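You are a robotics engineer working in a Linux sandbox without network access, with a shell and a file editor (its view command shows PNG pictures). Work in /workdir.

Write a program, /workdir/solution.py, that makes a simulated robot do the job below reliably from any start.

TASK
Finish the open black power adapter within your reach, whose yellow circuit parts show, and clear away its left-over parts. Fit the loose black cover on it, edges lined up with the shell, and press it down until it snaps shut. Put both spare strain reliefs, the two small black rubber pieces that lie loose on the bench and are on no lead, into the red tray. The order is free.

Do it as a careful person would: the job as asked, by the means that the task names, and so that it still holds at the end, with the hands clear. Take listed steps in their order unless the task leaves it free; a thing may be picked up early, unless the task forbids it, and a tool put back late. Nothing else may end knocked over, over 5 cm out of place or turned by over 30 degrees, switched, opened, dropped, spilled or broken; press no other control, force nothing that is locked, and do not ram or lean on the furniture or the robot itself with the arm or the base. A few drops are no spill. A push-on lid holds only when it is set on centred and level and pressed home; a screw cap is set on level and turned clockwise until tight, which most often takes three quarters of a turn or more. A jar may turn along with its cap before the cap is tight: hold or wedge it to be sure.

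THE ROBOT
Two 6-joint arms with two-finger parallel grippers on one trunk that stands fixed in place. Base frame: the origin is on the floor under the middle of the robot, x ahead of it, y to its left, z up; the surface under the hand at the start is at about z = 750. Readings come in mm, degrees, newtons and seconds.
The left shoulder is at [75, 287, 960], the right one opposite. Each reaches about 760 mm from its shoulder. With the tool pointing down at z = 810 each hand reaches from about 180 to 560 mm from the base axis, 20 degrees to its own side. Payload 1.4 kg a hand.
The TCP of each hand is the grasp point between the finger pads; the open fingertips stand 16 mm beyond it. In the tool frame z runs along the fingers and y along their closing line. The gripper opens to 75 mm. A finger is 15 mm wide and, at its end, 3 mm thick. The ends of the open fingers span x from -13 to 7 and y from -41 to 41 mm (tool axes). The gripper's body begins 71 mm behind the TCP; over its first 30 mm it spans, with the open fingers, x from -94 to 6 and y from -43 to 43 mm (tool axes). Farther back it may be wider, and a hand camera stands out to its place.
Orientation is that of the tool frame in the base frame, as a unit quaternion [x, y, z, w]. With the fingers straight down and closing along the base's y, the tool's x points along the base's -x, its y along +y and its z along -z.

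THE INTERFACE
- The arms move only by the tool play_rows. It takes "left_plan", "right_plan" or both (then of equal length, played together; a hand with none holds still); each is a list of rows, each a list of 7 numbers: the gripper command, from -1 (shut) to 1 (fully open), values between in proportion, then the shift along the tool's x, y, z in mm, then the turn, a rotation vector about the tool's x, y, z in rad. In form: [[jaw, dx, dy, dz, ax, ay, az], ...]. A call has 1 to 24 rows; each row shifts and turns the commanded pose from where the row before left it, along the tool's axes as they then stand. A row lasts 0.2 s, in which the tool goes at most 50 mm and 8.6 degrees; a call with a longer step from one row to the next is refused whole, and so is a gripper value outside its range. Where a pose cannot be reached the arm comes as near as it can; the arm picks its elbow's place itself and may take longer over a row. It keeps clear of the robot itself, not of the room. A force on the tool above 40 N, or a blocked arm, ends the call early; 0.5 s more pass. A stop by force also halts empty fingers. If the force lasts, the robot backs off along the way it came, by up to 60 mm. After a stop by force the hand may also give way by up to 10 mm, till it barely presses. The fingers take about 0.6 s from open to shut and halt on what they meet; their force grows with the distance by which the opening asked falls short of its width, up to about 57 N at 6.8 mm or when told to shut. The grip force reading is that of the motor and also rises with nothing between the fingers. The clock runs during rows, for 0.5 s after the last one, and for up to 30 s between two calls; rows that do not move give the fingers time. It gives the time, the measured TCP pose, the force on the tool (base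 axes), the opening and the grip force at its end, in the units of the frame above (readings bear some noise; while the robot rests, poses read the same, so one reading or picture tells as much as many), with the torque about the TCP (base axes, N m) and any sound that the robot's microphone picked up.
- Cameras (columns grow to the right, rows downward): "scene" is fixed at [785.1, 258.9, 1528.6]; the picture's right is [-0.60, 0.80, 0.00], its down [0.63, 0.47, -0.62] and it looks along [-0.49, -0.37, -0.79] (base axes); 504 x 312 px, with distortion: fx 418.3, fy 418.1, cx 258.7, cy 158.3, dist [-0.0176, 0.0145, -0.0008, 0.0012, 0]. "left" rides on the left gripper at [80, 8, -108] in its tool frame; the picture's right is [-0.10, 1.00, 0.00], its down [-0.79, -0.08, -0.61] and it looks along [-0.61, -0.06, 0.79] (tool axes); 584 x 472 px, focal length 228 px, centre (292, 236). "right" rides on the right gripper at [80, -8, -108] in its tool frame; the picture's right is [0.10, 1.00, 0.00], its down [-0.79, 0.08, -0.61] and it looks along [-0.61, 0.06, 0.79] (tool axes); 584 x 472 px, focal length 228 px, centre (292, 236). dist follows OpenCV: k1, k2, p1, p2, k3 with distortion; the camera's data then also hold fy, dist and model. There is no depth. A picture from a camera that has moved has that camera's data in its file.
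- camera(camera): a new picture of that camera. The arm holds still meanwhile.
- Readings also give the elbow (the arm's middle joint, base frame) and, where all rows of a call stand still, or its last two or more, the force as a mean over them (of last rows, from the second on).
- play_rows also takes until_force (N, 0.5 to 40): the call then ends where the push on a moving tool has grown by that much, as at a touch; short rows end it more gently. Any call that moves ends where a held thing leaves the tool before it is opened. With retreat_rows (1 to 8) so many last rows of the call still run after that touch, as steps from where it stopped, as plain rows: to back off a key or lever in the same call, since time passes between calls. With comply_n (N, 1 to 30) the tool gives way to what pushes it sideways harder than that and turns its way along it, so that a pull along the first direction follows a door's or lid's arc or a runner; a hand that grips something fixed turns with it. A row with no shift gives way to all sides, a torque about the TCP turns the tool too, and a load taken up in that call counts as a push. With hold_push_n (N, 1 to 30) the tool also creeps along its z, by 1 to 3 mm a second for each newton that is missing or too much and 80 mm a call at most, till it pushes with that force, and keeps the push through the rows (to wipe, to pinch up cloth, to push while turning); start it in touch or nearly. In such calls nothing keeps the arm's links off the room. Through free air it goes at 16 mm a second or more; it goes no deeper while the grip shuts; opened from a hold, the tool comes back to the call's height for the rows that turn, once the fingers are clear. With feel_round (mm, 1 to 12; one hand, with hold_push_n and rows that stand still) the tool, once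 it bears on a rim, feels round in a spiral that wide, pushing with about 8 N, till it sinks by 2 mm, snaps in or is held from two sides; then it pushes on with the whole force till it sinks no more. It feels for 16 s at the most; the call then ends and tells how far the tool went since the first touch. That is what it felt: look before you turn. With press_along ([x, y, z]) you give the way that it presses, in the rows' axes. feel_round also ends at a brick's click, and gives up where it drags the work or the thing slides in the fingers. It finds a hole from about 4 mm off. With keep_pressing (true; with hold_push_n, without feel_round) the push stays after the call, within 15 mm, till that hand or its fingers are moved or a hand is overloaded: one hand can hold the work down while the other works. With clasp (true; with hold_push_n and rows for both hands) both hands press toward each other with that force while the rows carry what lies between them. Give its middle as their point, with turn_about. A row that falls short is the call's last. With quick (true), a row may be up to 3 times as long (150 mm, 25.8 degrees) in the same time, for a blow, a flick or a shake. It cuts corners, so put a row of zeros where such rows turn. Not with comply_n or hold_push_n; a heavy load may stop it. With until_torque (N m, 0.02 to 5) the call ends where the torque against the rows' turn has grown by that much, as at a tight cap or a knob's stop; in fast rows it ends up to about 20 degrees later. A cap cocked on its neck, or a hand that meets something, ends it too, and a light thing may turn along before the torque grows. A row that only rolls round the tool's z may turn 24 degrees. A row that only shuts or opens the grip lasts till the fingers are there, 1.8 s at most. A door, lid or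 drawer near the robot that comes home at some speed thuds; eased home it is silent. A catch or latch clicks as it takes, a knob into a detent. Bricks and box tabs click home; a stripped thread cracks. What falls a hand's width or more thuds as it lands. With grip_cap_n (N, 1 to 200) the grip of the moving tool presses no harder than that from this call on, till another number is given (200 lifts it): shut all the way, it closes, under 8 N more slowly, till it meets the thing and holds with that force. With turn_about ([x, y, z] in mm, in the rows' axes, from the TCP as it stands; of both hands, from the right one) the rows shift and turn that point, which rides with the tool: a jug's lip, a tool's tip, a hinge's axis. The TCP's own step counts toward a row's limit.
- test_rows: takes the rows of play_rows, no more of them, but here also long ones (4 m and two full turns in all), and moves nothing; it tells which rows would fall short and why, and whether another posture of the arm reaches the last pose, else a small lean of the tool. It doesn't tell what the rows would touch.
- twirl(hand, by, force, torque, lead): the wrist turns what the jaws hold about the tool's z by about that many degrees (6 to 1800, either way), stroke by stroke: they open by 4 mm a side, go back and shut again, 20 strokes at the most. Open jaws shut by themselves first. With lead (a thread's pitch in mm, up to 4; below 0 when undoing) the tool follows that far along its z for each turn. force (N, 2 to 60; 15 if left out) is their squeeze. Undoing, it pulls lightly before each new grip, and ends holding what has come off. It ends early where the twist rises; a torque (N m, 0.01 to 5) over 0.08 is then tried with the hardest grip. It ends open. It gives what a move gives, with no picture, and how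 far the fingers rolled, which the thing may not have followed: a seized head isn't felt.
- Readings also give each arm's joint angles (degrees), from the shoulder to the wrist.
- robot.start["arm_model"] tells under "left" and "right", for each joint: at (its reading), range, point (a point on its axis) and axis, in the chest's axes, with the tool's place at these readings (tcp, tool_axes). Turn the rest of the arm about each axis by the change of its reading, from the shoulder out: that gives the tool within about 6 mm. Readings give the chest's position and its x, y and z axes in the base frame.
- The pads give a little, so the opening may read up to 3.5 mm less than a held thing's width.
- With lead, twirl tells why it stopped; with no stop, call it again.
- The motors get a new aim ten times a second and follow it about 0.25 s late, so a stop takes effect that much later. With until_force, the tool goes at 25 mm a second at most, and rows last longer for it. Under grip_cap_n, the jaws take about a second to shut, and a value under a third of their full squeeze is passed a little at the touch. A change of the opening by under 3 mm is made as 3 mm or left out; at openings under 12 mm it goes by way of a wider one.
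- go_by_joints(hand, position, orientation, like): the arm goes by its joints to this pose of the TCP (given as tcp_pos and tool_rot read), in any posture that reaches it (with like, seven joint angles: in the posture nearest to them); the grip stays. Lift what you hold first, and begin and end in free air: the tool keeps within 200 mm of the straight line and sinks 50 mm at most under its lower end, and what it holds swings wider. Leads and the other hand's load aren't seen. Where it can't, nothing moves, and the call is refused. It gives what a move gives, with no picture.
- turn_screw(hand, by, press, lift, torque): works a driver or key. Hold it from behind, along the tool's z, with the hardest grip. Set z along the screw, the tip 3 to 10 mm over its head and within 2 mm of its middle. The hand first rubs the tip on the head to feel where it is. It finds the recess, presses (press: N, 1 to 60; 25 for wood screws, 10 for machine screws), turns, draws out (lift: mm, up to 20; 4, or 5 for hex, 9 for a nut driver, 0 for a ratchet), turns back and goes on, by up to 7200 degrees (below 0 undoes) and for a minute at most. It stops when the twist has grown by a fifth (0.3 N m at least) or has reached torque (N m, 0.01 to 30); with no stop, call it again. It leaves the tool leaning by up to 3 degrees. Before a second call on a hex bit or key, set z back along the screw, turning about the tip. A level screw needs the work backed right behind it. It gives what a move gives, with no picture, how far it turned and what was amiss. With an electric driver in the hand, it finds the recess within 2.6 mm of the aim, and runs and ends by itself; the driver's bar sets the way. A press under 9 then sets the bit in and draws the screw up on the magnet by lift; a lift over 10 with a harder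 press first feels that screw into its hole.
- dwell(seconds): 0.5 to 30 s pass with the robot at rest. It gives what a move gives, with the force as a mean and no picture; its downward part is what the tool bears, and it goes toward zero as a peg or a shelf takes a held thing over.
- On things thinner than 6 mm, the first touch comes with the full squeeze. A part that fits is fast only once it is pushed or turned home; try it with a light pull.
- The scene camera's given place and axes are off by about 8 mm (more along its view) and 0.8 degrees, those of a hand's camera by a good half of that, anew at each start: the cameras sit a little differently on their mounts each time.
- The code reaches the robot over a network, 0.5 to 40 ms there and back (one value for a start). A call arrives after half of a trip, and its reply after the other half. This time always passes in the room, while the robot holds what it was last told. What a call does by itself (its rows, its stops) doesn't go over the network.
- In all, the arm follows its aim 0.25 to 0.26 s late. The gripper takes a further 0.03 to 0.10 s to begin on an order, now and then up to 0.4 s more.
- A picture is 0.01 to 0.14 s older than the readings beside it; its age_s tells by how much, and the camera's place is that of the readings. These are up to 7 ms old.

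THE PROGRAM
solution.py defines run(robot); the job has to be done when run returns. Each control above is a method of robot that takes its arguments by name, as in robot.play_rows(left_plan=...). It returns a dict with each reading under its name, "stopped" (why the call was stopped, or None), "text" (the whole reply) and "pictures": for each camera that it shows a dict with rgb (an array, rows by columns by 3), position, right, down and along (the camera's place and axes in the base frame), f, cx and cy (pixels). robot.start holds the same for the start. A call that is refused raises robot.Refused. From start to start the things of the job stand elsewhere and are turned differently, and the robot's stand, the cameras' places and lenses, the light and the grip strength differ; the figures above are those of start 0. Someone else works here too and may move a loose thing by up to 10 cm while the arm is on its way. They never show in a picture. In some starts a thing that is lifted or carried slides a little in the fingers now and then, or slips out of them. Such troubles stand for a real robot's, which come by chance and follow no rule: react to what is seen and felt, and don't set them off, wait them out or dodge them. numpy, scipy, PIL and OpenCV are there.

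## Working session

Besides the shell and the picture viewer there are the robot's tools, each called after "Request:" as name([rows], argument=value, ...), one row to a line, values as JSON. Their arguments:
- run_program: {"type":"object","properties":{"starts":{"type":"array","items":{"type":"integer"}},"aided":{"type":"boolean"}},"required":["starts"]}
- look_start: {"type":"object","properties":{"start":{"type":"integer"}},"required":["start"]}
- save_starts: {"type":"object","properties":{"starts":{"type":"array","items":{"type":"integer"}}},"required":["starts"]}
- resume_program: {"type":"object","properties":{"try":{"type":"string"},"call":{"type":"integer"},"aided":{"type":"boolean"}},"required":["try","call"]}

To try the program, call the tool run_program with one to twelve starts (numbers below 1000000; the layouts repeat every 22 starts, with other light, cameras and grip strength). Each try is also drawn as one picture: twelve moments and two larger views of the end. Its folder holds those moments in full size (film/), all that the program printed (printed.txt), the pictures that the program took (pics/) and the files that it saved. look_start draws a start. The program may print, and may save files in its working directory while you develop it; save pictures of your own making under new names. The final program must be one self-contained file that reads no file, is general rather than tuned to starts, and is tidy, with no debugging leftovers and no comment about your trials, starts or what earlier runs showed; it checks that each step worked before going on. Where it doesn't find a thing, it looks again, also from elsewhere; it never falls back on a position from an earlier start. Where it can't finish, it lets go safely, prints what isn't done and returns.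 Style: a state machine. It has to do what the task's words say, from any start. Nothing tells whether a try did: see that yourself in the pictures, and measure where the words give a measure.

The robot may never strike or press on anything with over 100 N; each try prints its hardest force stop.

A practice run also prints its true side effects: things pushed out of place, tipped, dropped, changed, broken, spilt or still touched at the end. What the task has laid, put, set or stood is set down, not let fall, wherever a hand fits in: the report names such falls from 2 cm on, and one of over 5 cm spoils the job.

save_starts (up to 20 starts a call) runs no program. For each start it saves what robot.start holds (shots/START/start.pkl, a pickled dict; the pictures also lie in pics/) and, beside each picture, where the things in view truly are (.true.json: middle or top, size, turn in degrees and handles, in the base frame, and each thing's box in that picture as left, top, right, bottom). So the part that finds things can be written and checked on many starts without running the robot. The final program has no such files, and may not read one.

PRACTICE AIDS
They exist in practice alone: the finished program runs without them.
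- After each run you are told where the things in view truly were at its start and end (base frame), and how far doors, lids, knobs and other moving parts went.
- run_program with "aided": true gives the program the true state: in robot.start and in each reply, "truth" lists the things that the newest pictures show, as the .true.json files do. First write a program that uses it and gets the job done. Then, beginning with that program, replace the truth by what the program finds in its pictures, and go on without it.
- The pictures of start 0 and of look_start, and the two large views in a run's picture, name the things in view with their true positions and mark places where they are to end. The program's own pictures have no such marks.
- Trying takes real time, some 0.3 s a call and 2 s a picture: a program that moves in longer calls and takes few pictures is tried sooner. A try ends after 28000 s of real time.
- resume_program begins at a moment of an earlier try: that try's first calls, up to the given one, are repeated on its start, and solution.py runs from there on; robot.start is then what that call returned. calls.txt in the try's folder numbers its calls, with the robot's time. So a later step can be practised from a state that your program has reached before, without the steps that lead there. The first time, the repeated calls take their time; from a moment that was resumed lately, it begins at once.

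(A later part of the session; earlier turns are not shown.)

```bash
cd /workdir; cat src/a_base.py src/b_vision.py
```

```text
"""Close the open power adapter and put both spare strain reliefs into the red tray.

All geometry is reckoned in the bench frame: x runs across the bench, away from
the robot, from the middle of the groove; y runs along the bench, from straight
ahead of the robot; z is the height over the floor. Lengths are in mm and angles in degrees.

The arms' readings are some way off the truth, so every picture is first placed
by the bench's long edges, and the fingertips in it tell where the hand is.
"""
from collections import Counter
from contextlib import suppress

import cv2
import numpy as np
from numpy.linalg import inv, norm
from scipy.spatial.transform import Rotation


# ---------------------------------------------------------------- geometry

def frame(rotation, position):
    pose = np.eye(4)
    pose[:3, :3] = rotation
    pose[:3, 3] = position
    return pose


def turn(rotvec):
    return Rotation.from_rotvec(rotvec, degrees=True).as_matrix()


def flat(x, y, z, yaw):
    """A level pose."""
    return frame(turn([0, 0, yaw]), [x, y, z])


def apply(pose, points):
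    return np.asarray(points, float) @ pose[:3, :3].T + pose[:3, 3]


def nudged(pose, step):
    """The pose shifted by step[:3] and turned about its origin by step[3:]."""
    return frame(turn(step[3:]) @ pose[:3, :3], pose[:3, 3] + step[:3])


def raised(pose, height):
    return frame(pose[:3, :3], pose[:3, 3] + [0, 0, height])


def backed(pose, distance):
    """A tool pose drawn back along the fingers."""
    return frame(pose[:3, :3], pose[:3, 3] - distance * pose[:3, 2])


def between(a, b):
    """The step that nudges pose a into pose b."""
    rotation = Rotation.from_matrix(b[:3, :3] @ a[:3, :3].T)
    return np.r_[b[:3, 3] - a[:3, 3], rotation.as_rotvec(degrees=True)]


def any_near(poses, pose, reach):
    return any(norm(other[:2, 3] - pose[:2, 3]) < reach for other in poses)


def yaw_of(pose):
    return np.degrees(np.arctan2(pose[1, 0], pose[0, 0]))


def angles_of(pose):
    """Yaw, pitch and roll."""
    return Rotation.from_matrix(pose[:3, :3]).as_euler("ZYX", degrees=True)


def tilt_of(pose):
    return np.degrees(np.arccos(min(abs(pose[2, 2]), 1.0)))


def wrapped(angle, period=360):
    return (angle + period / 2) % period - period / 2


def pointing(yaw, lean=0.0, roll=0.0):
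    """Tool axes: fingers down, the camera looking toward yaw, the tips leant that way."""
    return turn([0, 0, yaw]) @ turn([roll, 0, 0]) @ turn([0, -lean, 0]) @ np.diag([-1.0, 1, -1])


def rounded_box(length, width, radius, rings):
    """Points of a box with round corners; rings are (height, inset) pairs."""
    points = []
    for height, inset in rings:
        for quarter, (sx, sy) in enumerate(((1, 1), (-1, 1), (-1, -1), (1, -1))):
            angle = np.linspace(0, np.pi / 2, 7) + quarter * np.pi / 2
            points.append(np.c_[sx * (length / 2 - radius) + (radius - inset) * np.cos(angle),
                                sy * (width / 2 - radius) + (radius - inset) * np.sin(angle),
                                np.full(7, height)])
    return np.vstack(points)


def box(xs, ys, zs):
    return np.array([(x, y, z) for x in xs for y in ys for z in zs], float)


# ------------------------------------------------------------ known shapes

BENCH_Z, BOARD_Z, GROOVE_Z = 750.0, 756.0, 749.0
BENCH_EDGE, TRIM_EDGE, BOARDS_NEAR, GROOVE_HALF, BOARDS_FAR = -200.0, -170.5, -66.0, 13.2, 74.2
# The long edges of the wood: x, z and the side on which the wood lies.
BENCH_LINES = np.array([(TRIM_EDGE, BENCH_Z - 0.6, 1), (BOARDS_NEAR, BOARD_Z - 0.6, 1),
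                        (-GROOVE_HALF, BOARD_Z, -1), (GROOVE_HALF, BOARD_Z, 1),
                        (BOARDS_FAR, BOARD_Z, -1)])

BOARD_COLOUR = np.array([190.0, 143, 82])

CASE_LENGTH, CASE_WIDTH = 104.0, 58.0
COVER_HEIGHT, SHELL_HEIGHT, PARTS_HEIGHT = 19.0, 17.0, 33.0
LEANING = 12.0          # a cover that is rolled by more than this has slid off the shell to one side
SHUT_HEIGHT = 18.3      # of the cover's edge over the shell's foot
COVER = rounded_box(CASE_LENGTH, CASE_WIDTH, 6.0, [(0, 0), (15.3, 0), (17.2, 0.5), (18.6, 1.9), (19.1, 3.8)])
SHELL = rounded_box(CASE_LENGTH, CASE_WIDTH, 6.2, [(0, 2.4), (0.3, 1.2), (1.2, 0.3), (2.4, 0), (SHELL_HEIGHT, 0)])
CLOSED_ADAPTER = np.vstack([SHELL, COVER + [0, 0, SHUT_HEIGHT + 1]])
OPEN_ADAPTER = rounded_box(CASE_LENGTH, CASE_WIDTH, 6, [(0, 0), (PARTS_HEIGHT, 0)])

TRANSFORMER, LEAD_EXIT, NEAR_RIM = (-8.0, 2.0), -17.0, -51.05      # in the shell, whose x points away from the lead
PARTS = box((-46, 48), (-25, 25), (SHELL_HEIGHT, PARTS_HEIGHT))
LEAD = box((-74, -48), (LEAD_EXIT - 6.5, LEAD_EXIT + 4.5), (12, 22))

TRAY_RIM_Z, TRAY_FLOOR_Z = 800.0, 752.5
TRAY = rounded_box(208, 158, 14, [(0, 16), (47, 8), (47, 0), (50, 0)])
TRAY_FLOOR = np.array([88.0, 63])      # half its length and width

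# A strain relief about its middle, lying on its side; x points to its thin end.
RELIEF = np.array([(x, radius * np.cos(angle), radius * np.sin(angle) - 0.1 * x)
                   for x, radius in ((-10.3, 5.0), (-5.5, 5.0), (10.3, 2.3))
                   for angle in np.radians(range(0, 360, 20))])
RELIEF_HEIGHT = 4.0

FULL_OPENING, TIP_Z = 75.0, 16.0


def tip_at(place, lean, aside=0.0):
    """The tool pose whose fingers lean along a place's x, their lowest corners level with it and to either side."""
    return place @ frame(pointing(0, lean), [0, aside, 0]) @ flat(-6, 0, -TIP_Z, 0)


def fingertip(opening, side):
    """The last 14 mm of a finger, in the tool frame."""
    return np.vstack([box((6, -4.6 - 0.8 * back), side * (opening / 2 + np.array([0, 2.6 + 0.18 * back])),
                          [TIP_Z - back]) for back in (0, 14)])


def hand_parts(opening):
    """Convex parts that together enclose the hand, in the tool frame."""
    parts = [box((8, -94), (-opening / 2 - 30, opening / 2 + 30), (-66, -140)),
             box((8, -94), (-50, 50), (-68, -140))]
    for side in (1, -1):
        root = box((6, -75), side * (opening / 2 + np.array([0, 28])), [-66])
        parts.append(np.vstack([fingertip(opening, side), root]))
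    return parts


def hand_points(opening):
    """Points on the fingers, on their way shut, on the hand's body and on its camera, in the tool frame."""
    points = [box((8, -45, -94), (-45, 0, 45), [-68]), box((60, 80, 105), (-25, 0, 25), [-92])]
    for back in (0, 3, 6, 12, 20, 30, 45, 62):
        halves = np.linspace(2, opening / 2 + 2.6 + 0.25 * back, 5)
        points.append(box(np.linspace(6, -4.6 - 0.8 * back, 5), np.r_[halves, -halves], [TIP_Z - back]))
    return np.vstack(points)


def surface_height(x):
    x = np.asarray(x, float)
    height = np.where((x > BOARDS_NEAR) & (x < BOARDS_FAR), BOARD_Z, BENCH_Z)
    return np.where(abs(x) < GROOVE_HALF, GROOVE_Z, height)



def ground_under(case):
    """The height at which a case lies on the bench."""
    return surface_height(case[0, 3] + np.linspace(-30, 30, 7)).max()

# ---------------------------------------------------------------- pictures

def sample(image, pixels):
    pixels = np.asarray(pixels, np.float32)
    grid = pixels.reshape(-1, pixels.shape[-2], 2)
    values = cv2.remap(image, grid[..., 0], grid[..., 1], cv2.INTER_LINEAR, borderMode=cv2.BORDER_REPLICATE)
    return values.reshape(pixels.shape[:-1] + image.shape[2:])


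def disk(size):
    return cv2.getStructuringElement(cv2.MORPH_ELLIPSE, (size, size))


def grown(mask, margin):
    return cv2.dilate(mask.astype(np.uint8), disk(2 * margin + 1)) > 0


def opened(mask, size):
    return cv2.morphologyEx(mask.astype(np.uint8), cv2.MORPH_OPEN, disk(size)) > 0


def closed(mask, size):
    return cv2.morphologyEx(mask.astype(np.uint8), cv2.MORPH_CLOSE, disk(size)) > 0


def ramp(value, low, high):
    return np.clip((value - low) / (high - low), 0, 1)


def woodiness(rgb):
    r, g, b = np.moveaxis(rgb, -1, 0) + 1
    hue = (g - b) / np.maximum(r - b, 1)
    return ramp((r - b) / (r + b), 0.06, 0.14) * ramp(hue, 0.2, 0.3) * ramp(hue, 0.95, 0.85) * ramp(r, 50, 70)


def redness(rgb):
    r, g, b = np.moveaxis(rgb, -1, 0)
    return ramp((r - np.maximum(1.3 * g, b)) / (r + 20), 0.15, 0.35)


def white_balance(picture):
    """The gains that undo a camera's colour cast: the commonest colour in a view of the room is grey."""
    colours = cv2.GaussianBlur(np.float32(picture["rgb"]), (0, 0), 1.5).reshape(-1, 3)
    colours = np.log(colours[(colours.min(axis=1) > 15) & (colours.max(axis=1) < 250)])
    bins = np.arange(-1.215, 1.22, 0.03)
    counts = np.histogram2d(colours[:, 0] - colours[:, 1], colours[:, 2] - colours[:, 1], bins)[0]
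    red, blue = bins[list(np.unravel_index(cv2.GaussianBlur(counts, (0, 0), 1).argmax(), counts.shape))] + 0.015
    return np.exp([-red, 0, 0.04 - blue])


class View:
    """A picture, the pose of its camera, and the pixels that the hand hides."""

    def __init__(self, picture, gains=1.0):
        self.rgb = np.float32(picture["rgb"] * gains)
        glaring = picture["rgb"][..., 2] > 252
        self.rgb[glaring] = self.rgb[glaring].max(axis=1, keepdims=True)
        self.regain(1)
        self.focal = picture["f"]
        self.centre = np.array([picture["cx"], picture["cy"]]) - 0.5
        axes = np.array([picture["right"], picture["down"], picture["along"]], float).T
        self.pose = frame(Rotation.from_matrix(axes).as_matrix(), picture["position"])
        self.hidden = np.zeros(self.rgb.shape[:2], np.uint8)
        self.near_tray = grown(opened(redness(self.rgb) > 0.5, 7), 7)
        self.placed = False

    def regain(self, gains):
        self.rgb = np.float32(self.rgb * gains)
        r, g, b = np.moveaxis(self.rgb, -1, 0)
        self.warmth = r - b
        # Low on black things alone, also where they shine.
        self.lightness = 0.65 * (r + np.maximum(r - b, 0) + np.maximum(2 * g - r - b, 0))

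    @property
    def middle(self):
        """The y along the bench about which the camera sees it."""
        eye, axis = self.pose[:3, 3], self.pose[:3, 2]
        return np.clip(eye[1] + axis[1] * (eye[2] - BOARD_Z) / max(-axis[2], 0.5), -150, 150)

    def balance(self):
        """Give the boards their usual colour."""
        spots = box((-55, -40, -25, 25, 45, 65), self.middle + np.arange(-300, 300, 10), [BOARD_Z])
        pixels = self.project(spots)
        colours = sample(self.rgb, pixels)[self.shows(pixels)]
        colours = colours[woodiness(colours) > 0.5]
        if len(colours) > 20:
            self.regain(BOARD_COLOUR / np.median(colours, axis=0))

    def project(self, points, pose=None):
        pose = self.pose if pose is None else pose
        local = (points - pose[:3, 3]) @ pose[:3, :3]
        return self.focal * local[..., :2] / np.maximum(local[..., 2:], 1.0) + self.centre

    def rays(self, pixels):
        return np.c_[(pixels - self.centre) / self.focal, np.ones(len(pixels))] @ self.pose[:3, :3].T

    def silhouette(self, points, margin=0):
        """Mask of a convex thing, grown by margin pixels."""
        mask = np.zeros_like(self.hidden)
        pixels = np.clip(self.project(points), -5000, 5000)
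        cv2.fillConvexPoly(mask, cv2.convexHull(np.round(pixels).astype(np.int32)), 1)
        return cv2.dilate(mask, disk(2 * margin + 1)) if margin else mask

    def shows(self, pixels, also_hidden=0):
        rows, columns = self.hidden.shape
        u, v = np.moveaxis(np.round(np.clip(pixels, -9, 9999)).astype(int), -1, 0)
        inside = (u > 2) & (u < columns - 3) & (v > 2) & (v < rows - 3)
        hidden = self.hidden | also_hidden
        return inside & (hidden[np.clip(v, 0, rows - 1), np.clip(u, 0, columns - 1)] == 0)

    def downward_pixels(self):
        """A thin grid of the free pixels that look down, and their rays."""
        rows, columns = self.hidden.shape
        pixels = np.mgrid[6:columns:7, 6:rows:6].reshape(2, -1).T
        rays = self.rays(pixels)
        keep = self.shows(pixels, self.near_tray) & (rays[:, 2] < -0.3 * norm(rays, axis=1))
        return pixels[keep], rays[keep]


class TopView:
    """A picture redrawn on a level plane, one pixel a mm; rows run along x."""

    def __init__(self, view, height, xs=(-220, 220), ys=(-400, 330)):
        self.origin, self.height, self.eye = np.array([xs[0], ys[0]]), height, view.pose[:3, 3]
        self.x, self.y = np.mgrid[xs[0]:xs[1], ys[0]:ys[1]]
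        points = np.dstack([self.x, self.y, np.full(self.x.shape, height)])
        self.pixels = view.project(points)
        self.distance = norm(points - self.eye, axis=2)
        self.valid = view.shows(self.pixels) & (self.eye[2] - height > 0.3 * self.distance)
        self.rgb = sample(view.rgb, self.pixels)

    def at_height(self, points, height):
        """Where the lines of sight through these points come to that height."""
        return self.eye + (points - self.eye) * (height - self.eye[2]) / (points[..., 2:] - self.eye[2])

    def behind(self, image, points):
        """The values of an image of this plane where these points show in it."""
        return sample(np.float32(image), (self.at_height(points, self.height)[..., :2] - self.origin)[..., ::-1])

    def blobs(self, mask):
        """The points (x, y) of each connected part of the mask, the largest first."""
        count, labels = cv2.connectedComponents((mask & self.valid).astype(np.uint8))
        cells = np.argwhere(labels)
        owner = labels[cells[:, 0], cells[:, 1]]
        return sorted((cells[owner == k] + self.origin for k in range(1, count)), key=len, reverse=True)


# ----------------------------------------------------------- model fitting

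GLOW = 0.2      # pixels by which a bright ground eats into a dark thing


def search(score, spread, rounds=10, count=250):
    """The step, of about that spread, with the highest score (cross-entropy method)."""
    random = np.random.default_rng(0)
    spread = np.asarray(spread, float)
    mean, shape = np.zeros(len(spread)), np.eye(len(spread))
    for _ in range(rounds):
        trials = random.multivariate_normal(mean, shape, count)
        best = trials[np.argsort(-score(trials * spread))[:count // 10]]
        shape = 0.7 * (best - mean).T @ (best - mean) / len(best) + 0.15 * shape
        mean = best.mean(axis=0)
    return mean * spread


def robust_fit(residuals, step, spread, scale):
    """Gauss-Newton on residuals in pixels, with a prior of that spread about zero."""
    free = np.flatnonzero(spread)
    prior = (1.5 / np.asarray(spread, float)[free]) ** 2
    step = np.array(step, float)
    for _ in range(4):
        error = residuals(step)
        slope = np.stack([residuals(step + 1e-3 * np.eye(len(step))[k]) - error for k in free], axis=1) / 1e-3
        weighted = slope.T / (1 + (error / scale) ** 2) ** 2
        step[free] -= np.linalg.solve(weighted @ slope + np.diag(prior), weighted @ error + prior * step[free])
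    return step


def steepest_rise(image, pixels, normals, reach):
    """Where the image rises most along each normal, and by how much."""
    if not len(pixels):
        return pixels, np.zeros(0)
    offsets = np.arange(-reach - 1.5, reach + 1.6, 0.5)
    lines = pixels[:, None] + offsets[:, None] * normals[:, None]
    across = (normals[:, ::-1] * [-1, 1])[:, None]
    profile = sum(sample(image, lines + k * across) for k in (-1, 0, 1)) / 3
    rise, offsets = profile[:, 4:] - profile[:, :-4], offsets[3:-3]
    peak = np.argmax(rise[:, 1:-1] * (1 - 0.3 * (offsets / reach) ** 2), axis=1)
    before, top, after = (rise[np.arange(len(peak)), peak + k] for k in range(3))
    shift = offsets[peak] + 0.5 * np.clip(0.5 * (before - after) / np.minimum(before - 2 * top + after, -1e-6), -1, 1)
    return pixels + shift[:, None] * normals, top


def outline(view, shape, pose, spacing=1.5):
    """Points of a convex shape that lie on its outline in the view, and the outward normals."""
    pixels = view.project(apply(pose, shape))
    first = cv2.convexHull(pixels.astype(np.float32), returnPoints=False)[:, 0]
    second = np.roll(first, -1)
    sides = pixels[second] - pixels[first]
    ends = np.r_[0, np.cumsum(norm(sides, axis=1))]
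    places = np.linspace(0, ends[-1], int(np.clip(ends[-1] / spacing, 3, 400)), endpoint=False)
    side = np.searchsorted(ends, places, "right") - 1
    length = np.diff(ends)[side, None]
    share = (places - ends[side])[:, None] / length
    normals = sides[side, ::-1] * [1, -1] / length
    normals *= np.sign(np.sum(normals * (pixels[first[side]] - pixels.mean(axis=0))))
    return shape[first[side]] * (1 - share) + shape[second[side]] * share, normals


def align_outline(view, image, points, normals, pose, spread):
    """Coarse: the pose near the given one at which the image is brighter just outside the outline."""
    soft = cv2.GaussianBlur(image, (0, 0), 1.2)
    arms = points @ pose[:3, :3].T

    def contrast(steps):
        pixels = view.project(arms @ turn(steps[:, 3:]).transpose(0, 2, 1) + pose[:3, 3] + steps[:, None, :3])
        rise = sample(soft, pixels + 2 * normals) - sample(soft, pixels - 2 * normals)
        return np.clip(rise, -30, 70).mean(axis=1)

    return nudged(pose, search(contrast, spread))


def line_normals(view, points, along, toward):
    """The pixels of points on lines that run along one direction, and their normals toward another."""
    pixels = view.project(points)
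    normals = (view.project(points + along) - pixels)[:, ::-1] * [-1, 1]
    normals /= norm(normals, axis=1)[:, None] + 1e-9
    return pixels, normals * np.sign(np.sum(normals * (view.project(points + toward) - pixels), axis=1))[:, None]


def fit_shape(view, shape, pose, spread, coarse=None, hidden=0, image=None):
    """Fit a dark convex thing by its outline; gives its pose and the share of that outline that lies on an edge."""
    image = view.lightness if image is None else image

    def visible_outline(at):
        points, normals = outline(view, shape, at)
        seen = view.shows(view.project(apply(at, points)), hidden)
        return points[seen], normals[seen]

    if len(visible_outline(pose)[0]) < 12:
        return pose, 0.0
    if coarse is not None:
        pose = align_outline(view, image, *visible_outline(pose), pose, coarse)
    step = np.zeros(6)
    for reach in (4, 2.5, 2):
        points, normals = visible_outline(nudged(pose, step))
        edges, rise = steepest_rise(image, view.project(apply(nudged(pose, step), points)), normals, reach)
        clear = rise > 18
        if clear.sum() < 12:
            return pose, 0.0

        def residuals(trial):
            pixels = view.project(apply(nudged(pose, trial), points[clear]))
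            return np.sum((pixels - edges[clear]) * normals[clear], axis=1) - GLOW

        step = robust_fit(residuals, step, spread, reach / 2.5)
    return nudged(pose, step), np.sum(abs(residuals(step)) < 1) / len(points)


# --------------------------------------------------------------- the bench

def wood_layout(x):
    """Weights for where the bench shows wood and where it does not."""
    return 1.0 * ((x > TRIM_EDGE) & (x < BOARDS_FAR)) - 2.5 * (abs(x) < GROOVE_HALF)


def bench_match(view, yaw):
    """How well the wood in a view fits a bench turned by yaw, and that bench's distance."""
    pixels, rays = view.downward_pixels()
    spots = view.pose[:2, 3] + rays[:, :2] * (BOARD_Z - view.pose[2, 3]) / rays[:, 2:]
    votes = (woodiness(view.rgb[pixels[:, 1], pixels[:, 0]]) - 0.4) * (norm(spots, axis=1) < 800)
    bins = np.arange(-800, 801, 4)
    profile = np.histogram(spots @ turn([0, 0, yaw])[:2, 0], bins, weights=votes)[0]
    match = np.correlate(profile, wood_layout(np.arange(-200, 201, 4)), "same")
    return match.max(), bins[match.argmax()] + 2


def find_bench(scene, hand_views):
    """The bench frame in the base frame, roughly, from pictures placed in the base frame."""
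    views = [scene] + hand_views
    yaw = max(range(-69, 70, 3), key=lambda angle: sum(bench_match(view, angle)[0] for view in views))
    yaw = max(yaw + np.arange(-7.0, 8), key=lambda angle: bench_match(scene, angle)[0] - 0.1 * abs(angle - yaw))
    distance = np.median([bench_match(view, yaw)[1] for view in views])
    return flat(distance / np.cos(np.radians(yaw)), 0, 0, yaw)


def align_bench(view, tool, mount, spread):
    """Coarse: the tool pose near the given one at which the wood lies where it should."""
    view.pose = tool @ mount
    pixels, rays = view.downward_pixels()
    votes = woodiness(view.rgb[pixels[:, 1], pixels[:, 0]]) - 0.4
    lever = view.pose[:3, 3] - tool[:3, 3]

    def agreement(steps):
        turns = turn(steps[:, 3:])
        eyes = tool[:3, 3] + steps[:, :3] + turns @ lever
        x = eyes[:, :1] + (BOARD_Z - 2 - eyes[:, 2:]) * (turns[:, 0] @ rays.T) / (turns[:, 2] @ rays.T)
        return wood_layout(x) @ votes - np.sum((steps / np.maximum(spread, 1e-9)) ** 2, axis=1)

    return nudged(tool, search(agreement, spread, rounds=12))


def bench_edges(view, reach):
    """Edge points for the bench's lines: line numbers, model points, pixels, normals; and how many were tried."""
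    along = view.middle + 120 * np.sinh(np.linspace(-2, 2, 160))
    lines = np.repeat(np.arange(len(BENCH_LINES)), len(along))
    x, z, side = BENCH_LINES[lines].T
    points = np.c_[x, np.tile(along, len(BENCH_LINES)), z]
    pixels, normals = line_normals(view, points, [0, 1, 0], side[:, None] * [1, 0, 0])
    seen = view.shows(pixels, view.near_tray) & (apply(inv(view.pose), points)[:, 2] > 20)
    # The boards' near edge is marked by their white face, which shows from the front alone.
    seen &= (x != BOARDS_NEAR) | (view.pose[0, 3] < BOARDS_NEAR - 30)
    edges, rise = steepest_rise(view.warmth, pixels[seen], normals[seen], reach)
    clear = rise > 12
    return lines[seen][clear], points[seen][clear], edges[clear], normals[seen][clear], seen.sum()


def fit_bench(view, tool, mount, spread):
    """Fit the tool pose to the bench's edges; gives it and the share of them that agree."""
    step = np.zeros(6)
    for reach in (7, 4, 2, 2):
        view.pose = nudged(tool, step) @ mount
        lines, points, edges, normals, tried = bench_edges(view, reach)
        if len(lines) < 30:
            return tool, 0.0

        def residuals(trial):
            return np.sum((view.project(points, nudged(tool, trial) @ mount) - edges) * normals, axis=1)

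        step = robust_fit(residuals, step, spread, reach / 2.5)
    agreeing = np.bincount(lines[abs(residuals(step)) < 0.8], minlength=len(BENCH_LINES))
    return nudged(tool, step), agreeing.sum() / tried if np.sum(agreeing >= 8) >= 3 else 0.0


def scene_view(picture, bench):
    """A picture of the fixed camera, placed by the bench's edges."""
    view = View(picture)
    lens = np.array([[picture["f"], 0, view.centre[0]], [0, picture["fy"], view.centre[1]], [0, 0, 1]])
    view = View({**picture, "rgb": cv2.undistort(picture["rgb"], lens, np.asarray(picture["dist"], float))},
                white_balance(picture))
    spread, fixed = np.array([14, 0, 4, 0.5, 0.5, 0.8]), np.eye(4)
    view.pose = fit_bench(view, align_bench(view, inv(bench) @ view.pose, fixed, spread), fixed, spread)[0]
    view.balance()
    return view


def fit_mount(views, mount, opening):
    """The camera's true pose on the hand, from the fingertips in pictures at that opening."""
    view = views[0]
    # The fingers stay dark in all the pictures while what lies behind them changes.
    image = np.max([other.lightness for other in views], axis=0)
    kept, view.pose = view.pose, mount
    tips = [outline(view, fingertip(opening, side), np.eye(4), 1.0) for side in (1, -1)]
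    points, normals = (np.vstack(part) for part in zip(*tips))
    points, normals = points[points[:, 2] > 4], normals[points[:, 2] > 4]
    spread = np.array([5, 5, 7, 0, 0, 0])
    step = between(np.eye(4), align_outline(view, image, points, normals, np.eye(4), spread))
    for reach in (3, 2):
        edges, rise = steepest_rise(image, view.project(points + step[:3]), normals, reach)

        def residuals(trial):
            return np.sum((view.project(points + trial[:3]) - edges) * normals, axis=1) * (rise > 25)

        step = robust_fit(residuals, step, spread, reach / 2.5)
    good = (abs(residuals(step)) < 1) & (rise > 25)
    view.pose = kept
    support = min(good[points[:, 1] > 0].mean(), good[points[:, 1] < 0].mean())
    return frame(mount[:3, :3], mount[:3, 3] - step[:3]), support
```

```bash
cd /workdir; cat src/c_arm.py src/d_things.py
```

```text
# ---------------------------------------------------------------- the arms

TRAVEL_Z = 860.0      # the hand clears everything on the bench at this height


class Arm:
    """One arm with its hand and camera. Poses given to it are true poses in the bench frame."""

    JOINTS = [0, 1, 3, 4, 5, 6]
    FRICTION = np.array([0.2, 1.15, 0.6, 0.55, 0.25, 0.4])   # how far the aim leads each joint before it slips
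    LEVER = np.array([9.0, 9.0, 5.0, 4.0, 3.0, 1.2])         # mm at the hand per degree
    STIFFNESS = np.radians([80.0, 80, 80, 10, 10, 10])       # N m per degree
    PARKED = {"left": np.array([-40.0, 0, 98, 82, 90, 0]), "right": np.array([8.0, 5, 95, 80, 90, 8])}
    LEAST_BEND, GOOD_BEND = 38.0, 65.0                       # of the elbow: the straighter the arm, the more it jerks

    def __init__(self, robot, side):
        self.robot, self.side = robot, side
        start = robot.start
        model = start["arm_model"][side]
        self.zero, self.limits, self.pivots, self.axes = (
            np.array(model[key], float)[self.JOINTS] for key in ("at", "range", "point", "axis"))
        self.axes /= norm(self.axes, axis=1)[:, None]
        self.zero_tool = frame(Rotation.from_matrix(np.transpose(model["tool_axes"])).as_matrix(), model["tcp"])
        self.chest = frame(Rotation.from_matrix(np.transpose(start["chest axes"])).as_matrix(),
                           start["chest position"])
        self.from_base = np.eye(4)
        self.error = np.zeros(6)          # from the pose that is read to the true one
        self.placed = False               # whether a picture has told that error yet
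        self.overrating = 0.0             # how much too high the pictures put the hand
        self.jaw = 1.0
        self.sounds = []                  # what was heard while this arm moved
        self.note(start)
        self.aim = self.joints.copy()     # the joint angles that the motors are told
        self.nominal_mount = inv(self.read_pose) @ View(start["pictures"][side]).pose
        self.mount, self.calibrated = self.nominal_mount, False
        self.gains = white_balance(start["pictures"][side])

    # Kinematics

    def forward(self, joints):
        """The pose that is read at these joint angles, and its slopes by them."""
        link = self.from_base @ self.chest
        pivots, axes = np.zeros((6, 3)), np.zeros((6, 3))
        for k, rotation in enumerate(turn(self.axes * (joints - self.zero)[:, None])):
            pivots[k], axes[k] = apply(link, self.pivots[k]), link[:3, :3] @ self.axes[k]
            link = link @ frame(rotation, self.pivots[k] - rotation @ self.pivots[k])
        pose = link @ self.zero_tool
        return pose, np.vstack([np.radians(np.cross(axes, pose[:3, 3] - pivots)).T, axes.T])

    def inverse(self, pose, joints):
        """Joint angles near the given ones at which that pose is read, and what is left over."""
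        weight = np.array([1, 1, 1, 3, 3, 3.0])
        for _ in range(25):
            reached, slopes = self.forward(joints)
            miss, slopes = between(reached, pose) * weight, slopes * weight[:, None]
            if norm(miss) < 0.02:
                break
            step = np.linalg.solve(slopes.T @ slopes + 0.005 * np.eye(6), slopes.T @ miss)
            joints = np.clip(joints + step * min(1, 25 / max(abs(step).max(), 1e-9)), *self.limits.T)
            joints[2] = max(joints[2], 16.0)
        return joints, norm(miss)

    def to_read(self, pose):
        return nudged(pose, -self.error)

    def joints_for(self, pose):
        """Joint angles for a true pose, or None where it is out of reach."""
        joints, miss = self.inverse(self.to_read(pose), np.array([30.0, 50, 60, 50, 90, 0]))
        margin = np.minimum(joints - self.limits[:, 0], self.limits[:, 1] - joints).min()
        return joints if miss < 0.3 and joints[2] > self.LEAST_BEND - 8 and margin > 3 else None

    def bend(self, pose):
        joints = self.joints_for(pose)
        return 0.0 if joints is None else joints[2]

    def way_to(self, spot):
        """From the shoulder to a spot, as seen from above."""
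        return np.asarray(spot)[:2] - apply(self.from_base @ self.chest, self.pivots[0])[:2]

    def heading(self, spot):
        """The yaw at which the arm points at a spot."""
        return np.degrees(np.arctan2(*self.way_to(spot)[::-1]))

    def easiest(self, leans, poses_at):
        """The first lean at whose poses the elbow is well bent, else the best one; None if all are out of reach."""
        bends = {}
        for lean in leans:
            bends[lean] = min(map(self.bend, poses_at(lean)))
            if bends[lean] > self.GOOD_BEND:
                break
        lean = max(bends, key=bends.get)
        return lean if bends[lean] > self.LEAST_BEND else None

    def lean_for(self, places, leans):
        """The easiest lean with which the fingertips reach all the places, or None."""
        return self.easiest(leans, lambda lean: [tip_at(place, lean) for place in places])

    def vantage(self, spot, distance):
        """A pose at which the fingers point at the spot from that far, or None."""
        def pose_at(lean):
            return backed(frame(pointing(self.heading(spot), lean), spot), distance)

        lean = self.easiest(range(0, 41, 4), lambda lean: [pose_at(lean)])
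        return None if lean is None else pose_at(lean)

    # Readings

    def note(self, reply):
        self.reply = reply
        joints = np.array(reply[self.side + "_joint angles"], float)[self.JOINTS]
        pose, slopes = self.forward(joints)
        # The angles are read in tenths of a degree; the tool's position is read more finely.
        rest = apply(self.from_base, reply[self.side + "_tcp_pos"]) - pose[:3, 3]
        self.joints = joints + np.linalg.pinv(slopes[:3]) @ rest
        self.read_pose = self.forward(self.joints)[0]
        self.opening = reply[self.side + "_width"]
        self.force = self.from_base[:3, :3] @ reply[self.side + "_ft_force"]

    def use_bench(self, bench):
        self.from_base = inv(bench)
        self.note(self.reply)

    @property
    def pose(self):
        return nudged(self.read_pose, self.error)

    @property
    def strain(self):
        """How far the aim leads each joint, as a share of what its friction bears."""
        return (self.aim - self.joints) / self.FRICTION

    @property
    def clearance(self):
        """How high over the bench the lower fingertip is."""
        tips = apply(self.pose, box([6], (-self.opening / 2, self.opening / 2), [TIP_Z]))
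        return np.min(tips[:, 2] - surface_height(tips[:, 0]))

    @property
    def holding(self):
        """Whether something keeps the fingers from shutting."""
        return self.jaw == -1 and self.opening > 2.5

    # Motion

    def play(self, path, still=0, **options):
        """Send the aim through these joint angles; tells whether the arm went the whole way."""
        rows, last = [], self.forward(self.aim)[0]
        for joints in path:
            pose = self.forward(joints)[0]
            way = between(last, pose)
            count = int(max(norm(way[:3]) / 48, norm(way[3:]) / 8.4)) + 1
            for step in [nudged(last, way * (k + 1) / count) for k in range(count)]:
                rows.append([self.jaw, *map(float, apply(inv(last), step[:3, 3])),
                             *map(float, Rotation.from_matrix(last[:3, :3].T @ step[:3, :3]).as_rotvec())])
                last = step
        rows += [[self.jaw] + [0.0] * 6] * still
        for first in range(0, len(rows), 24):
            reply = self.robot.play_rows(**{self.side + "_plan": rows[first:first + 24]}, **options)
            self.note(reply)
            self.sounds += [sound for sound in ("snap", "pop") if sound in str(reply.get("heard"))]
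            if reply["stopped"] or "out of reach" in reply["text"]:
                self.aim = self.joints.copy()
                self.anchor()
                return False
        if len(path):
            self.aim = path[-1]
        return True

    def path_to(self, goal, pace, straight=True):
        """Joint angles, a row apart, from the present aim to the goal."""
        start, end = self.forward(self.aim)[0], self.forward(goal)[0]
        way = between(start, end)
        swing = 0 if straight else np.max(abs(goal - self.aim) * self.LEVER)
        count = int(max(norm(way[:3]), swing, norm(way[3:]) * 5) / pace) + 1
        path = []
        for share in np.arange(1, count) / count:
            joints = self.aim + share * (goal - self.aim)
            path.append(self.inverse(nudged(start, share * way), joints)[0] if straight else joints)
        return path + [goal]

    def drive(self, goal, pace, straight=True):
        """Go to these joint angles, aiming each past its goal by what friction will hold it back."""
        return self.play(self.path_to(goal + 0.7 * np.sign(goal - self.joints) * self.FRICTION, pace, straight))

    def move(self, pose, pace=20.0):
        """Go to the pose along a straight line, if it is within reach."""
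        goal, miss = self.inverse(self.to_read(pose), self.joints)
        return miss < 1 and self.drive(goal, pace)

    def travel(self, pose, pace=35.0):
        """Go to the pose by the joints, at a safe height."""
        goal = None if pose is None else self.joints_for(pose)
        if goal is None or not self.rise_clear():
            return False
        above = self.inverse(self.to_read(raised(pose, max(TRAVEL_Z - pose[2, 3], 0))), goal)[0]
        return self.drive(above, pace, straight=False) and (pose[2, 3] >= TRAVEL_Z or self.move(pose))

    def rise(self, height, pace=15.0):
        """Go straight up, or by the shoulder alone where the arm is too stretched for that."""
        if self.joints_for(raised(self.pose, height)) is not None:
            return self.move(raised(self.pose, height), pace)
        return self.drive(self.joints + np.eye(6)[1] * height / self.forward(self.joints)[1][2, 1], pace, False)

    def rise_clear(self):
        return self.pose[2, 3] > TRAVEL_Z - 10 or self.rise(TRAVEL_Z - self.pose[2, 3])

    def park(self):
        """Lift the hand and swing it out of the other arm's way."""
        self.rise_clear()
        return self.drive(self.PARKED[self.side], 45.0, straight=False)

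    def anchor(self):
        """Give the motors their present aim anew, outright: rows only ever shift it."""
        pose = inv(self.from_base) @ self.forward(self.aim)[0]
        with suppress(self.robot.Refused):      # the motors then keep the aim that they have
            self.note(self.robot.go_by_joints(hand=self.side, position=pose[:3, 3].tolist(),
                                              orientation=Rotation.from_matrix(pose[:3, :3]).as_quat().tolist(),
                                              like=np.insert(self.aim, 2, 0).tolist()))

    def relax(self):
        """Aim at where the arm stands, so that friction alone holds it."""
        return self.play([self.joints])

    def edge_toward(self, pose, slack, in_step=False):
        """Wind up a little the aim of each joint that has to move.

        In step, the joints keep the hand on a straight way. Else the shoulder, which jerks most, moves only if it must.
        """
        slopes, miss = self.forward(self.joints)[1] / slack[:, None], between(self.pose, pose) / slack
        for shoulder in (0.1,) if in_step else (1e4, 0.1):
            wanted = np.linalg.solve(slopes.T @ slopes + np.diag([0.1, shoulder, 0.1, 0.1, 0.1, 0.1]), slopes.T @ miss)
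            if abs(miss - slopes @ wanted).max() < 0.7:
                break
        way, wanted = np.sign(wanted), abs(wanted) / self.FRICTION
        gain = 0.3 / max(0.43, *wanted[1:4]) if in_step else 0.7
        wound = way * (np.maximum(way * self.strain, 0.4) + np.minimum(gain * wanted, 0.3))
        return self.play([self.joints + self.FRICTION * np.where(wanted > 0.15, wound, 0.5 * self.strain)])

    def creep(self, pose, slack, angle=0.8):
        """Come to rest at the pose, within the slack along x, y and z; back off upward from anything in the way."""
        slack, strained = np.r_[slack, angle, angle, 0.75 * angle], 0
        for _ in range(40):
            if np.all(abs(between(self.pose, pose)) < slack):
                self.play([], still=1)
                if np.all(abs(between(self.pose, pose)) < 1.2 * slack):
                    return True
            elif not self.edge_toward(pose, slack):
                break
            strained = strained + 1 if abs(self.strain[1:4]).max() > 2.5 else 0
            if strained > 2:
                self.rise(6)
                break
        return False

    def feel_down(self, pose):
        """Sink toward the pose until the hand bears on something, and rest there; tells whether it does."""
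        aim = np.inf
        for _ in range(80):
            height = self.pose[2, 3] - pose[2, 3]
            aim = np.clip(aim - 0.5, height - 9, height - 3.5)      # it sinks on while the hand is held up
            if height < 0 or not self.edge_toward(raised(pose, aim), np.ones(6), in_step=True):
                break
            if self.force[2] > 5:
                return self.relax()
        self.relax()
        return False

    def push(self, force, joints):
        """From these joint angles, aim each joint as far ahead as it takes to push down with that force."""
        pose, slopes = self.forward(joints)
        way = np.r_[0.4 * pose[:2, 2], -1]       # a little along the fingers, where the arm is stiffer
        torques = force * way @ slopes[:3] / np.radians(1) / 1000
        return self.play(self.path_to(joints + torques / self.STIFFNESS, 8.0, straight=False), still=2)

    def drag(self, shift):
        """With the fingertips on a thing, draw it along the bench."""
        touch = self.read_pose
        for share in np.linspace(0, 1, 5):
            if not self.push(8, self.inverse(nudged(touch, share * np.r_[shift, 0, 0, 0, 0]), self.joints)[0]):
                break
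        self.relax()

    def set_down(self, pose):
        """Lower the small thing between the fingertips till it rests, and let go of it."""
        self.move(raised(pose, 20), 12)
        self.feel_down(raised(pose, 3))
        self.set_opening(self.opening + 12)
        self.rise(70)

    def set_opening(self, opening, **options):
        self.jaw = float(np.clip(2 * opening / FULL_OPENING - 1, -1, 1))
        return self.play([], still=3, **options)

    # Sight

    def view_of(self, picture):
        view = View(picture, self.gains)
        read_pose, view.pose = self.from_base @ view.pose, self.mount
        pinched = [box((-22, 18), (-14, 14), (0, 24))] if self.holding and self.opening < 30 else []
        for part in hand_parts(self.opening) + pinched:
            view.hidden |= view.silhouette(part, 3 if self.calibrated else 12)
        view.pose = read_pose
        return view

    def place(self, view):
        """Place a view by the bench's edges, and learn from it how far the readings are off."""
        near, wide = np.array([3, 0, 3, 1, 1, 1.0]), np.array([12, 0, 9, 3, 3, 3.0])
        guess = raised(self.pose, self.overrating)
        fits = [fit_bench(view, guess, self.mount, near)] if self.placed else []
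        for spread in (near * 1.5, wide):
            if not fits or max(share for _, share in fits) < 0.55:
                fits.append(fit_bench(view, align_bench(view, guess, self.mount, spread), self.mount, spread))
        doubt = 0.04 * self.placed       # the error's angles change little from pose to pose
        tool, share = max(fits, key=lambda fit: fit[1] - doubt * norm(between(self.pose, fit[0])[3:]))
        view.placed = share > 0.35
        if view.placed:
            self.error, self.placed = between(self.read_pose, raised(tool, -self.overrating)), True
        view.pose = self.pose @ self.mount
        view.balance()
        return view

    def calibrate(self, views):
        """Find how the camera sits on the hand, from views taken with the fingers fully open."""
        mount, support = fit_mount(views, self.nominal_mount, FULL_OPENING)
        if support > 0.6:
            self.mount, self.calibrated = mount, True

    def gauge(self):
        """With a fingertip on the bench, learn how much too high the pictures put the hand; tells whether it could."""
        if not self.look().placed or abs(self.clearance) > 5.5:
            return False
        self.overrating += self.clearance
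        self.error[2] -= self.clearance
        return True

    def look(self):
        return self.place(self.view_of(self.robot.camera(camera=self.side)["pictures"][self.side]))


# -------------------------------------------------------------- the things

def yellow(rgb):
    r, g, b = np.moveaxis(rgb, -1, 0)
    return (g > 0.85 * r) & (g < 1.2 * r) & (g - b > 0.2 * g) & (g > 110)


def black(rgb):
    r, g, b = np.moveaxis(rgb, -1, 0)
    return (r < 180) & (r - b < 0.2 * r + 8) & (g - (r + b) / 2 < 0.06 * g + 6)


def long_axis(blob):
    """The middle of a blob's least rectangle, the yaw of its long side, and its sides."""
    middle, sides, angle = cv2.minAreaRect(blob.astype(np.float32))
    return np.array(middle), wrapped(angle + 90 * (sides[1] > sides[0]), 180), sorted(sides, reverse=True)


def within_reach(spot, bench):
    return norm(apply(bench, [*spot[:2], 0])[:2]) < 780


def shell_clutter(view, shell):
    """Pixels at which the circuit parts, the lead and the boards' white face break the shell's outline."""
    face = box([BOARDS_NEAR], shell[1, 3] + np.array([-80, 80]), (BENCH_Z, BOARD_Z))
    return view.silhouette(apply(shell, PARTS), 1) | view.silhouette(apply(shell, LEAD), 1) | view.silhouette(face, 3)


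def rim_offset(view, shell):
    """How far along the shell its near rim, a light line over the even end wall, shows from its place; or None."""
    offsets = np.arange(-12, 8.8, 0.1)
    pixels = view.project(apply(shell, box(NEAR_RIM + offsets, range(-9, 20), [SHELL_HEIGHT])))
    if not view.shows(pixels).all() or not -200 < apply(inv(shell), view.pose[:3, 3])[0] < -80:
        return None
    r, _, b = sample(view.rgb, pixels).T
    grey = np.maximum(b - 2 * np.maximum(r - 1.15 * b, 0), 0)      # low on the circuit board and on the bench
    profile = np.float32([np.percentile(grey.reshape(len(offsets), -1), 25, axis=1)])
    found = []
    for blur in (1, 1.7):
        model = np.interp(np.arange(-5, 1.8 * blur, 0.1) / blur, (-1.3, -0.2, 0.2, 1.4), (0, 1, 1, -0.4))
        match = cv2.matchTemplate(profile, np.float32([model]), cv2.TM_CCOEFF_NORMED)[0]
        found.append((match.max(), offsets[match.argmax()] + 5))
    match, offset = max(found)
    return offset if match > 0.8 else None


def fit_shell(view, shell, spread, coarse=None, hidden=0):
    """Fit the open shell; spread and coarse are given as x, y, yaw."""
    def fit(pose, steps, first=None):
        steps, first = (None if given is None else np.insert(given, 2, [0, 0, 0]) for given in (steps, first))
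        return fit_shape(view, SHELL, pose, steps, first, hidden | shell_clutter(view, pose))

    shell, support = fit(shell, spread, coarse)
    offset = rim_offset(view, shell)
    return (shell, support) if offset is None else fit(shell @ flat(offset, 0, 0, 0), [0, *spread[1:]])


def ranged(view, shell, hidden):
    """The shell, shifted along the line of sight to its near rim toward where its end would show as wide as it does."""
    points, normals = outline(view, SHELL, shell, 0.7)
    pixels = view.project(apply(shell, points))
    edges, rise = steepest_rise(view.lightness, pixels, normals, 2.5)
    usable = view.shows(pixels, hidden | shell_clutter(view, shell)) & (rise > 18) & (abs(normals[:, 0]) > 0.75)
    flanks = [usable & (points[:, 0] < -30) & (side * points[:, 1] > 0) & (points[:, 2] > 2) for side in (1, -1)]
    if min(map(np.sum, flanks)) < 4:
        return shell
    outward = np.sum((edges - pixels) * normals, axis=1)
    excess = sum(np.median(outward[flank] / abs(normals[flank, 0])) + GLOW for flank in flanks)
    sight = apply(shell, [NEAR_RIM, 0, SHELL_HEIGHT]) - view.pose[:3, 3]
    width = CASE_WIDTH * view.focal / (sight @ view.pose[:3, 2])
    return frame(shell[:3, :3], shell[:3, 3] - 0.7 * excess / width * sight)


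def lies_open(view, shell):
    """Whether the yellow transformer shows in the shell."""
    top = box(TRANSFORMER[0] + np.arange(-9, 10), TRANSFORMER[1] + np.arange(-9, 10), [30])
    pixels = view.project(apply(shell, top))
    return np.mean(yellow(sample(view.rgb, pixels)) & view.shows(pixels)) > 0.15


def find_shell(view, bench):
    """The open adapter's pose, found by its yellow transformer, or None."""
    tops, rims = TopView(view, BOARD_Z + 30), TopView(view, BOARD_Z + 12)
    case = cv2.GaussianBlur(np.float32(woodiness(rims.rgb) < 0.5) * (rims.rgb[..., 0] < 120), (0, 0), 2)
    band = rounded_box(CASE_LENGTH, CASE_WIDTH, 6, [(0, 3)])[:, :2]
    band = np.vstack([band * share + np.roll(band, 1, axis=0) * (1 - share) for share in np.linspace(0, 1, 9)])
    found = []
    for blob in tops.blobs(opened(closed(yellow(tops.rgb), 3), 11)):
        if not 450 < len(blob) < 2200 or not within_reach(blob.mean(axis=0), bench):
            continue
        poses = [flat(*blob.mean(axis=0), BOARD_Z, yaw) @ flat(-TRANSFORMER[0], -TRANSFORMER[1], 0, 0)
                 for yaw in range(-88, 90, 4)]

        def fit(pose):
            inside, outside = ((band * scale @ pose[:2, :2].T + pose[:2, 3] - rims.origin)[:, ::-1]
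                               for scale in (1, [1.25, 1.45]))
            return np.mean(sample(case, inside) - sample(case, outside))

        found.append(fit_shell(view, max(poses, key=fit), [5, 5, 3], [4, 4, 3]))
    return max(found, key=lambda fit: fit[1]) if found else (None, 0.0)


def wire_contrast(view, shell):
    """How clearly the dark output wire crosses the pale circuit board on its way to the shell's side."""
    lines = box(np.arange(-42, -28, 0.5), range(-21, -16), [19]).reshape(-1, 5, 3)
    light = brightness(sample(view.rgb, view.project(apply(shell, lines))))
    return np.median(cv2.morphologyEx(light, cv2.MORPH_BLACKHAT, np.ones((9, 1), np.uint8))[4:-4].max(axis=0))


def find_cases(view, bench, shape, shell=None):
    """Smooth black boxes of the adapter's size that lie flat on the bench: poses and supports, the best first."""
    top = TopView(view, BOARD_Z + shape[:, 2].max() - 4)
    mask = black(top.rgb)
    if shell is not None:
        mask &= sample(view.silhouette(apply(shell, OPEN_ADAPTER)), top.pixels) == 0
    found = []
    for blob in top.blobs(opened(closed(mask, 3), 37)):
        middle, yaw, _ = long_axis(blob)
        if 2500 < len(blob) < 14000 and within_reach(middle, bench):
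            ground = ground_under(flat(*middle, 0, yaw))
            found.append(fit_shape(view, shape, flat(*middle, ground, yaw), [5, 5, 1, 1, 1, 3], [7, 7, 0, 0, 0, 5]))
    return sorted(found, key=lambda fit: -fit[1])


def fit_covered_shell(view, shell):
    """Fit the shell by the end that shows under the cover."""
    cover = box((-50, 60), (-36, 36), (15, 42))
    hidden = view.silhouette(apply(shell, cover)) | view.silhouette(apply(shell, LEAD), 1)
    return fit_shape(view, SHELL, shell, [3, 4, 0, 0, 0, 1], [5, 4, 0, 0, 0, 0], hidden)


def fit_cover_on(view, shell):
    """The pose of the cover on the shell, and its support."""
    seam = view.silhouette(apply(shell, box((-58, -46), (-25, 25), (10, 24))))
    foot = view.silhouette(apply(shell, box((-85, -48), (-38, 38), (0, 4))))      # its edge would pass for the cover's
    image = np.where(foot, np.float32(40), view.lightness)
    fits = []
    for aside, height, coarse in ((0, 19, [7, 4, 0.5, 0, 0, 1]), (0, 20, [2, 3, 1.5, 1, 2, 1]),
                                  (0, 24, [3, 4, 3, 5, 3, 2]),
                                  (7, 20, [4, 3, 2, 4, 4, 2]), (-7, 20, [4, 3, 2, 4, 4, 2])):
        guess = shell @ frame(turn([-2 * aside, 0, 0]), [0, aside, height])
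        fits.append(fit_shape(view, COVER, guess, [3, 3, 3, 3, 3, 2], coarse, seam, image))
    return max(fits, key=lambda fit: fit[1])


def find_leaning_cover(view, shell):
    """The pose of a cover with one long side on the bench and the other on the shell, and its support."""
    fits = [(None, 0.0)]
    for side, roll, y in box((1, -1), (20, 35), (20, 32, 44)):
        guess = shell @ frame(turn([-side * roll, 0, 0]), [0, side * y, roll / 2])
        cover, support = fit_shape(view, COVER, guess, [5, 5, 2, 4, 2, 4], [6, 5, 1.5, 4, 1, 6])
        grounded = abs(apply(cover, COVER)[:, 2].min() - shell[2, 3]) < 4
        if grounded and abs(angles_of(cover)[2]) > LEANING and any_near([shell], cover, CASE_WIDTH):
            fits.append((cover, support))
    return max(fits, key=lambda fit: fit[1])


def crowded(cover, shell):
    """Whether the shell stands where a finger has to go to take the cover."""
    room = apply(inv(shell) @ cover, box((-20, 10, 40), (-48, 0, 48), [0]))
    return np.all(abs(room[:, :2]) < [CASE_LENGTH / 2, CASE_WIDTH / 2], axis=1).any()


def fit_tray(view, tray):
    """Fit the tray; gives its pose, and how well its silhouette matches the red patch."""
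    red = redness(view.rgb)
    tray, _ = fit_shape(view, TRAY, tray, [9, 9, 0, 0, 0, 5], [10, 10, 0, 0, 0, 5], image=np.float32(255 - 255 * red))
    inside, around = (view.silhouette(apply(tray, TRAY), margin) > view.hidden for margin in (0, 30))
    return tray, np.sum(inside & (red > 0.5)) / (np.sum(inside | around & (red > 0.5)) + 1)


def find_tray(view, bench):
    """The red tray's pose, or None, and its match."""
    top = TopView(view, TRAY_RIM_Z, xs=(-220, 400))
    blobs = [blob for blob in top.blobs(closed(redness(top.rgb) > 0.5, 15))
             if len(blob) > 12000 and within_reach(blob.mean(axis=0), bench)]
    if not blobs:
        return None, 0.0
    middle, yaw, sides = long_axis(blobs[0])
    fits = []
    # Part of the tray may be out of sight, so each corner of the red patch is tried as one of the tray's.
    for quarter, seen in ((0, sides), (90, sides[::-1])):
        for corner in box((-1, 1), (-1, 1), [0]) * (np.r_[seen, 0] / 2 - TRAY.max(axis=0)):
            fits.append(fit_tray(view, flat(*middle, BENCH_Z, yaw + quarter) @ flat(*corner, 0)))
    return max(fits, key=lambda fit: fit[1])
```

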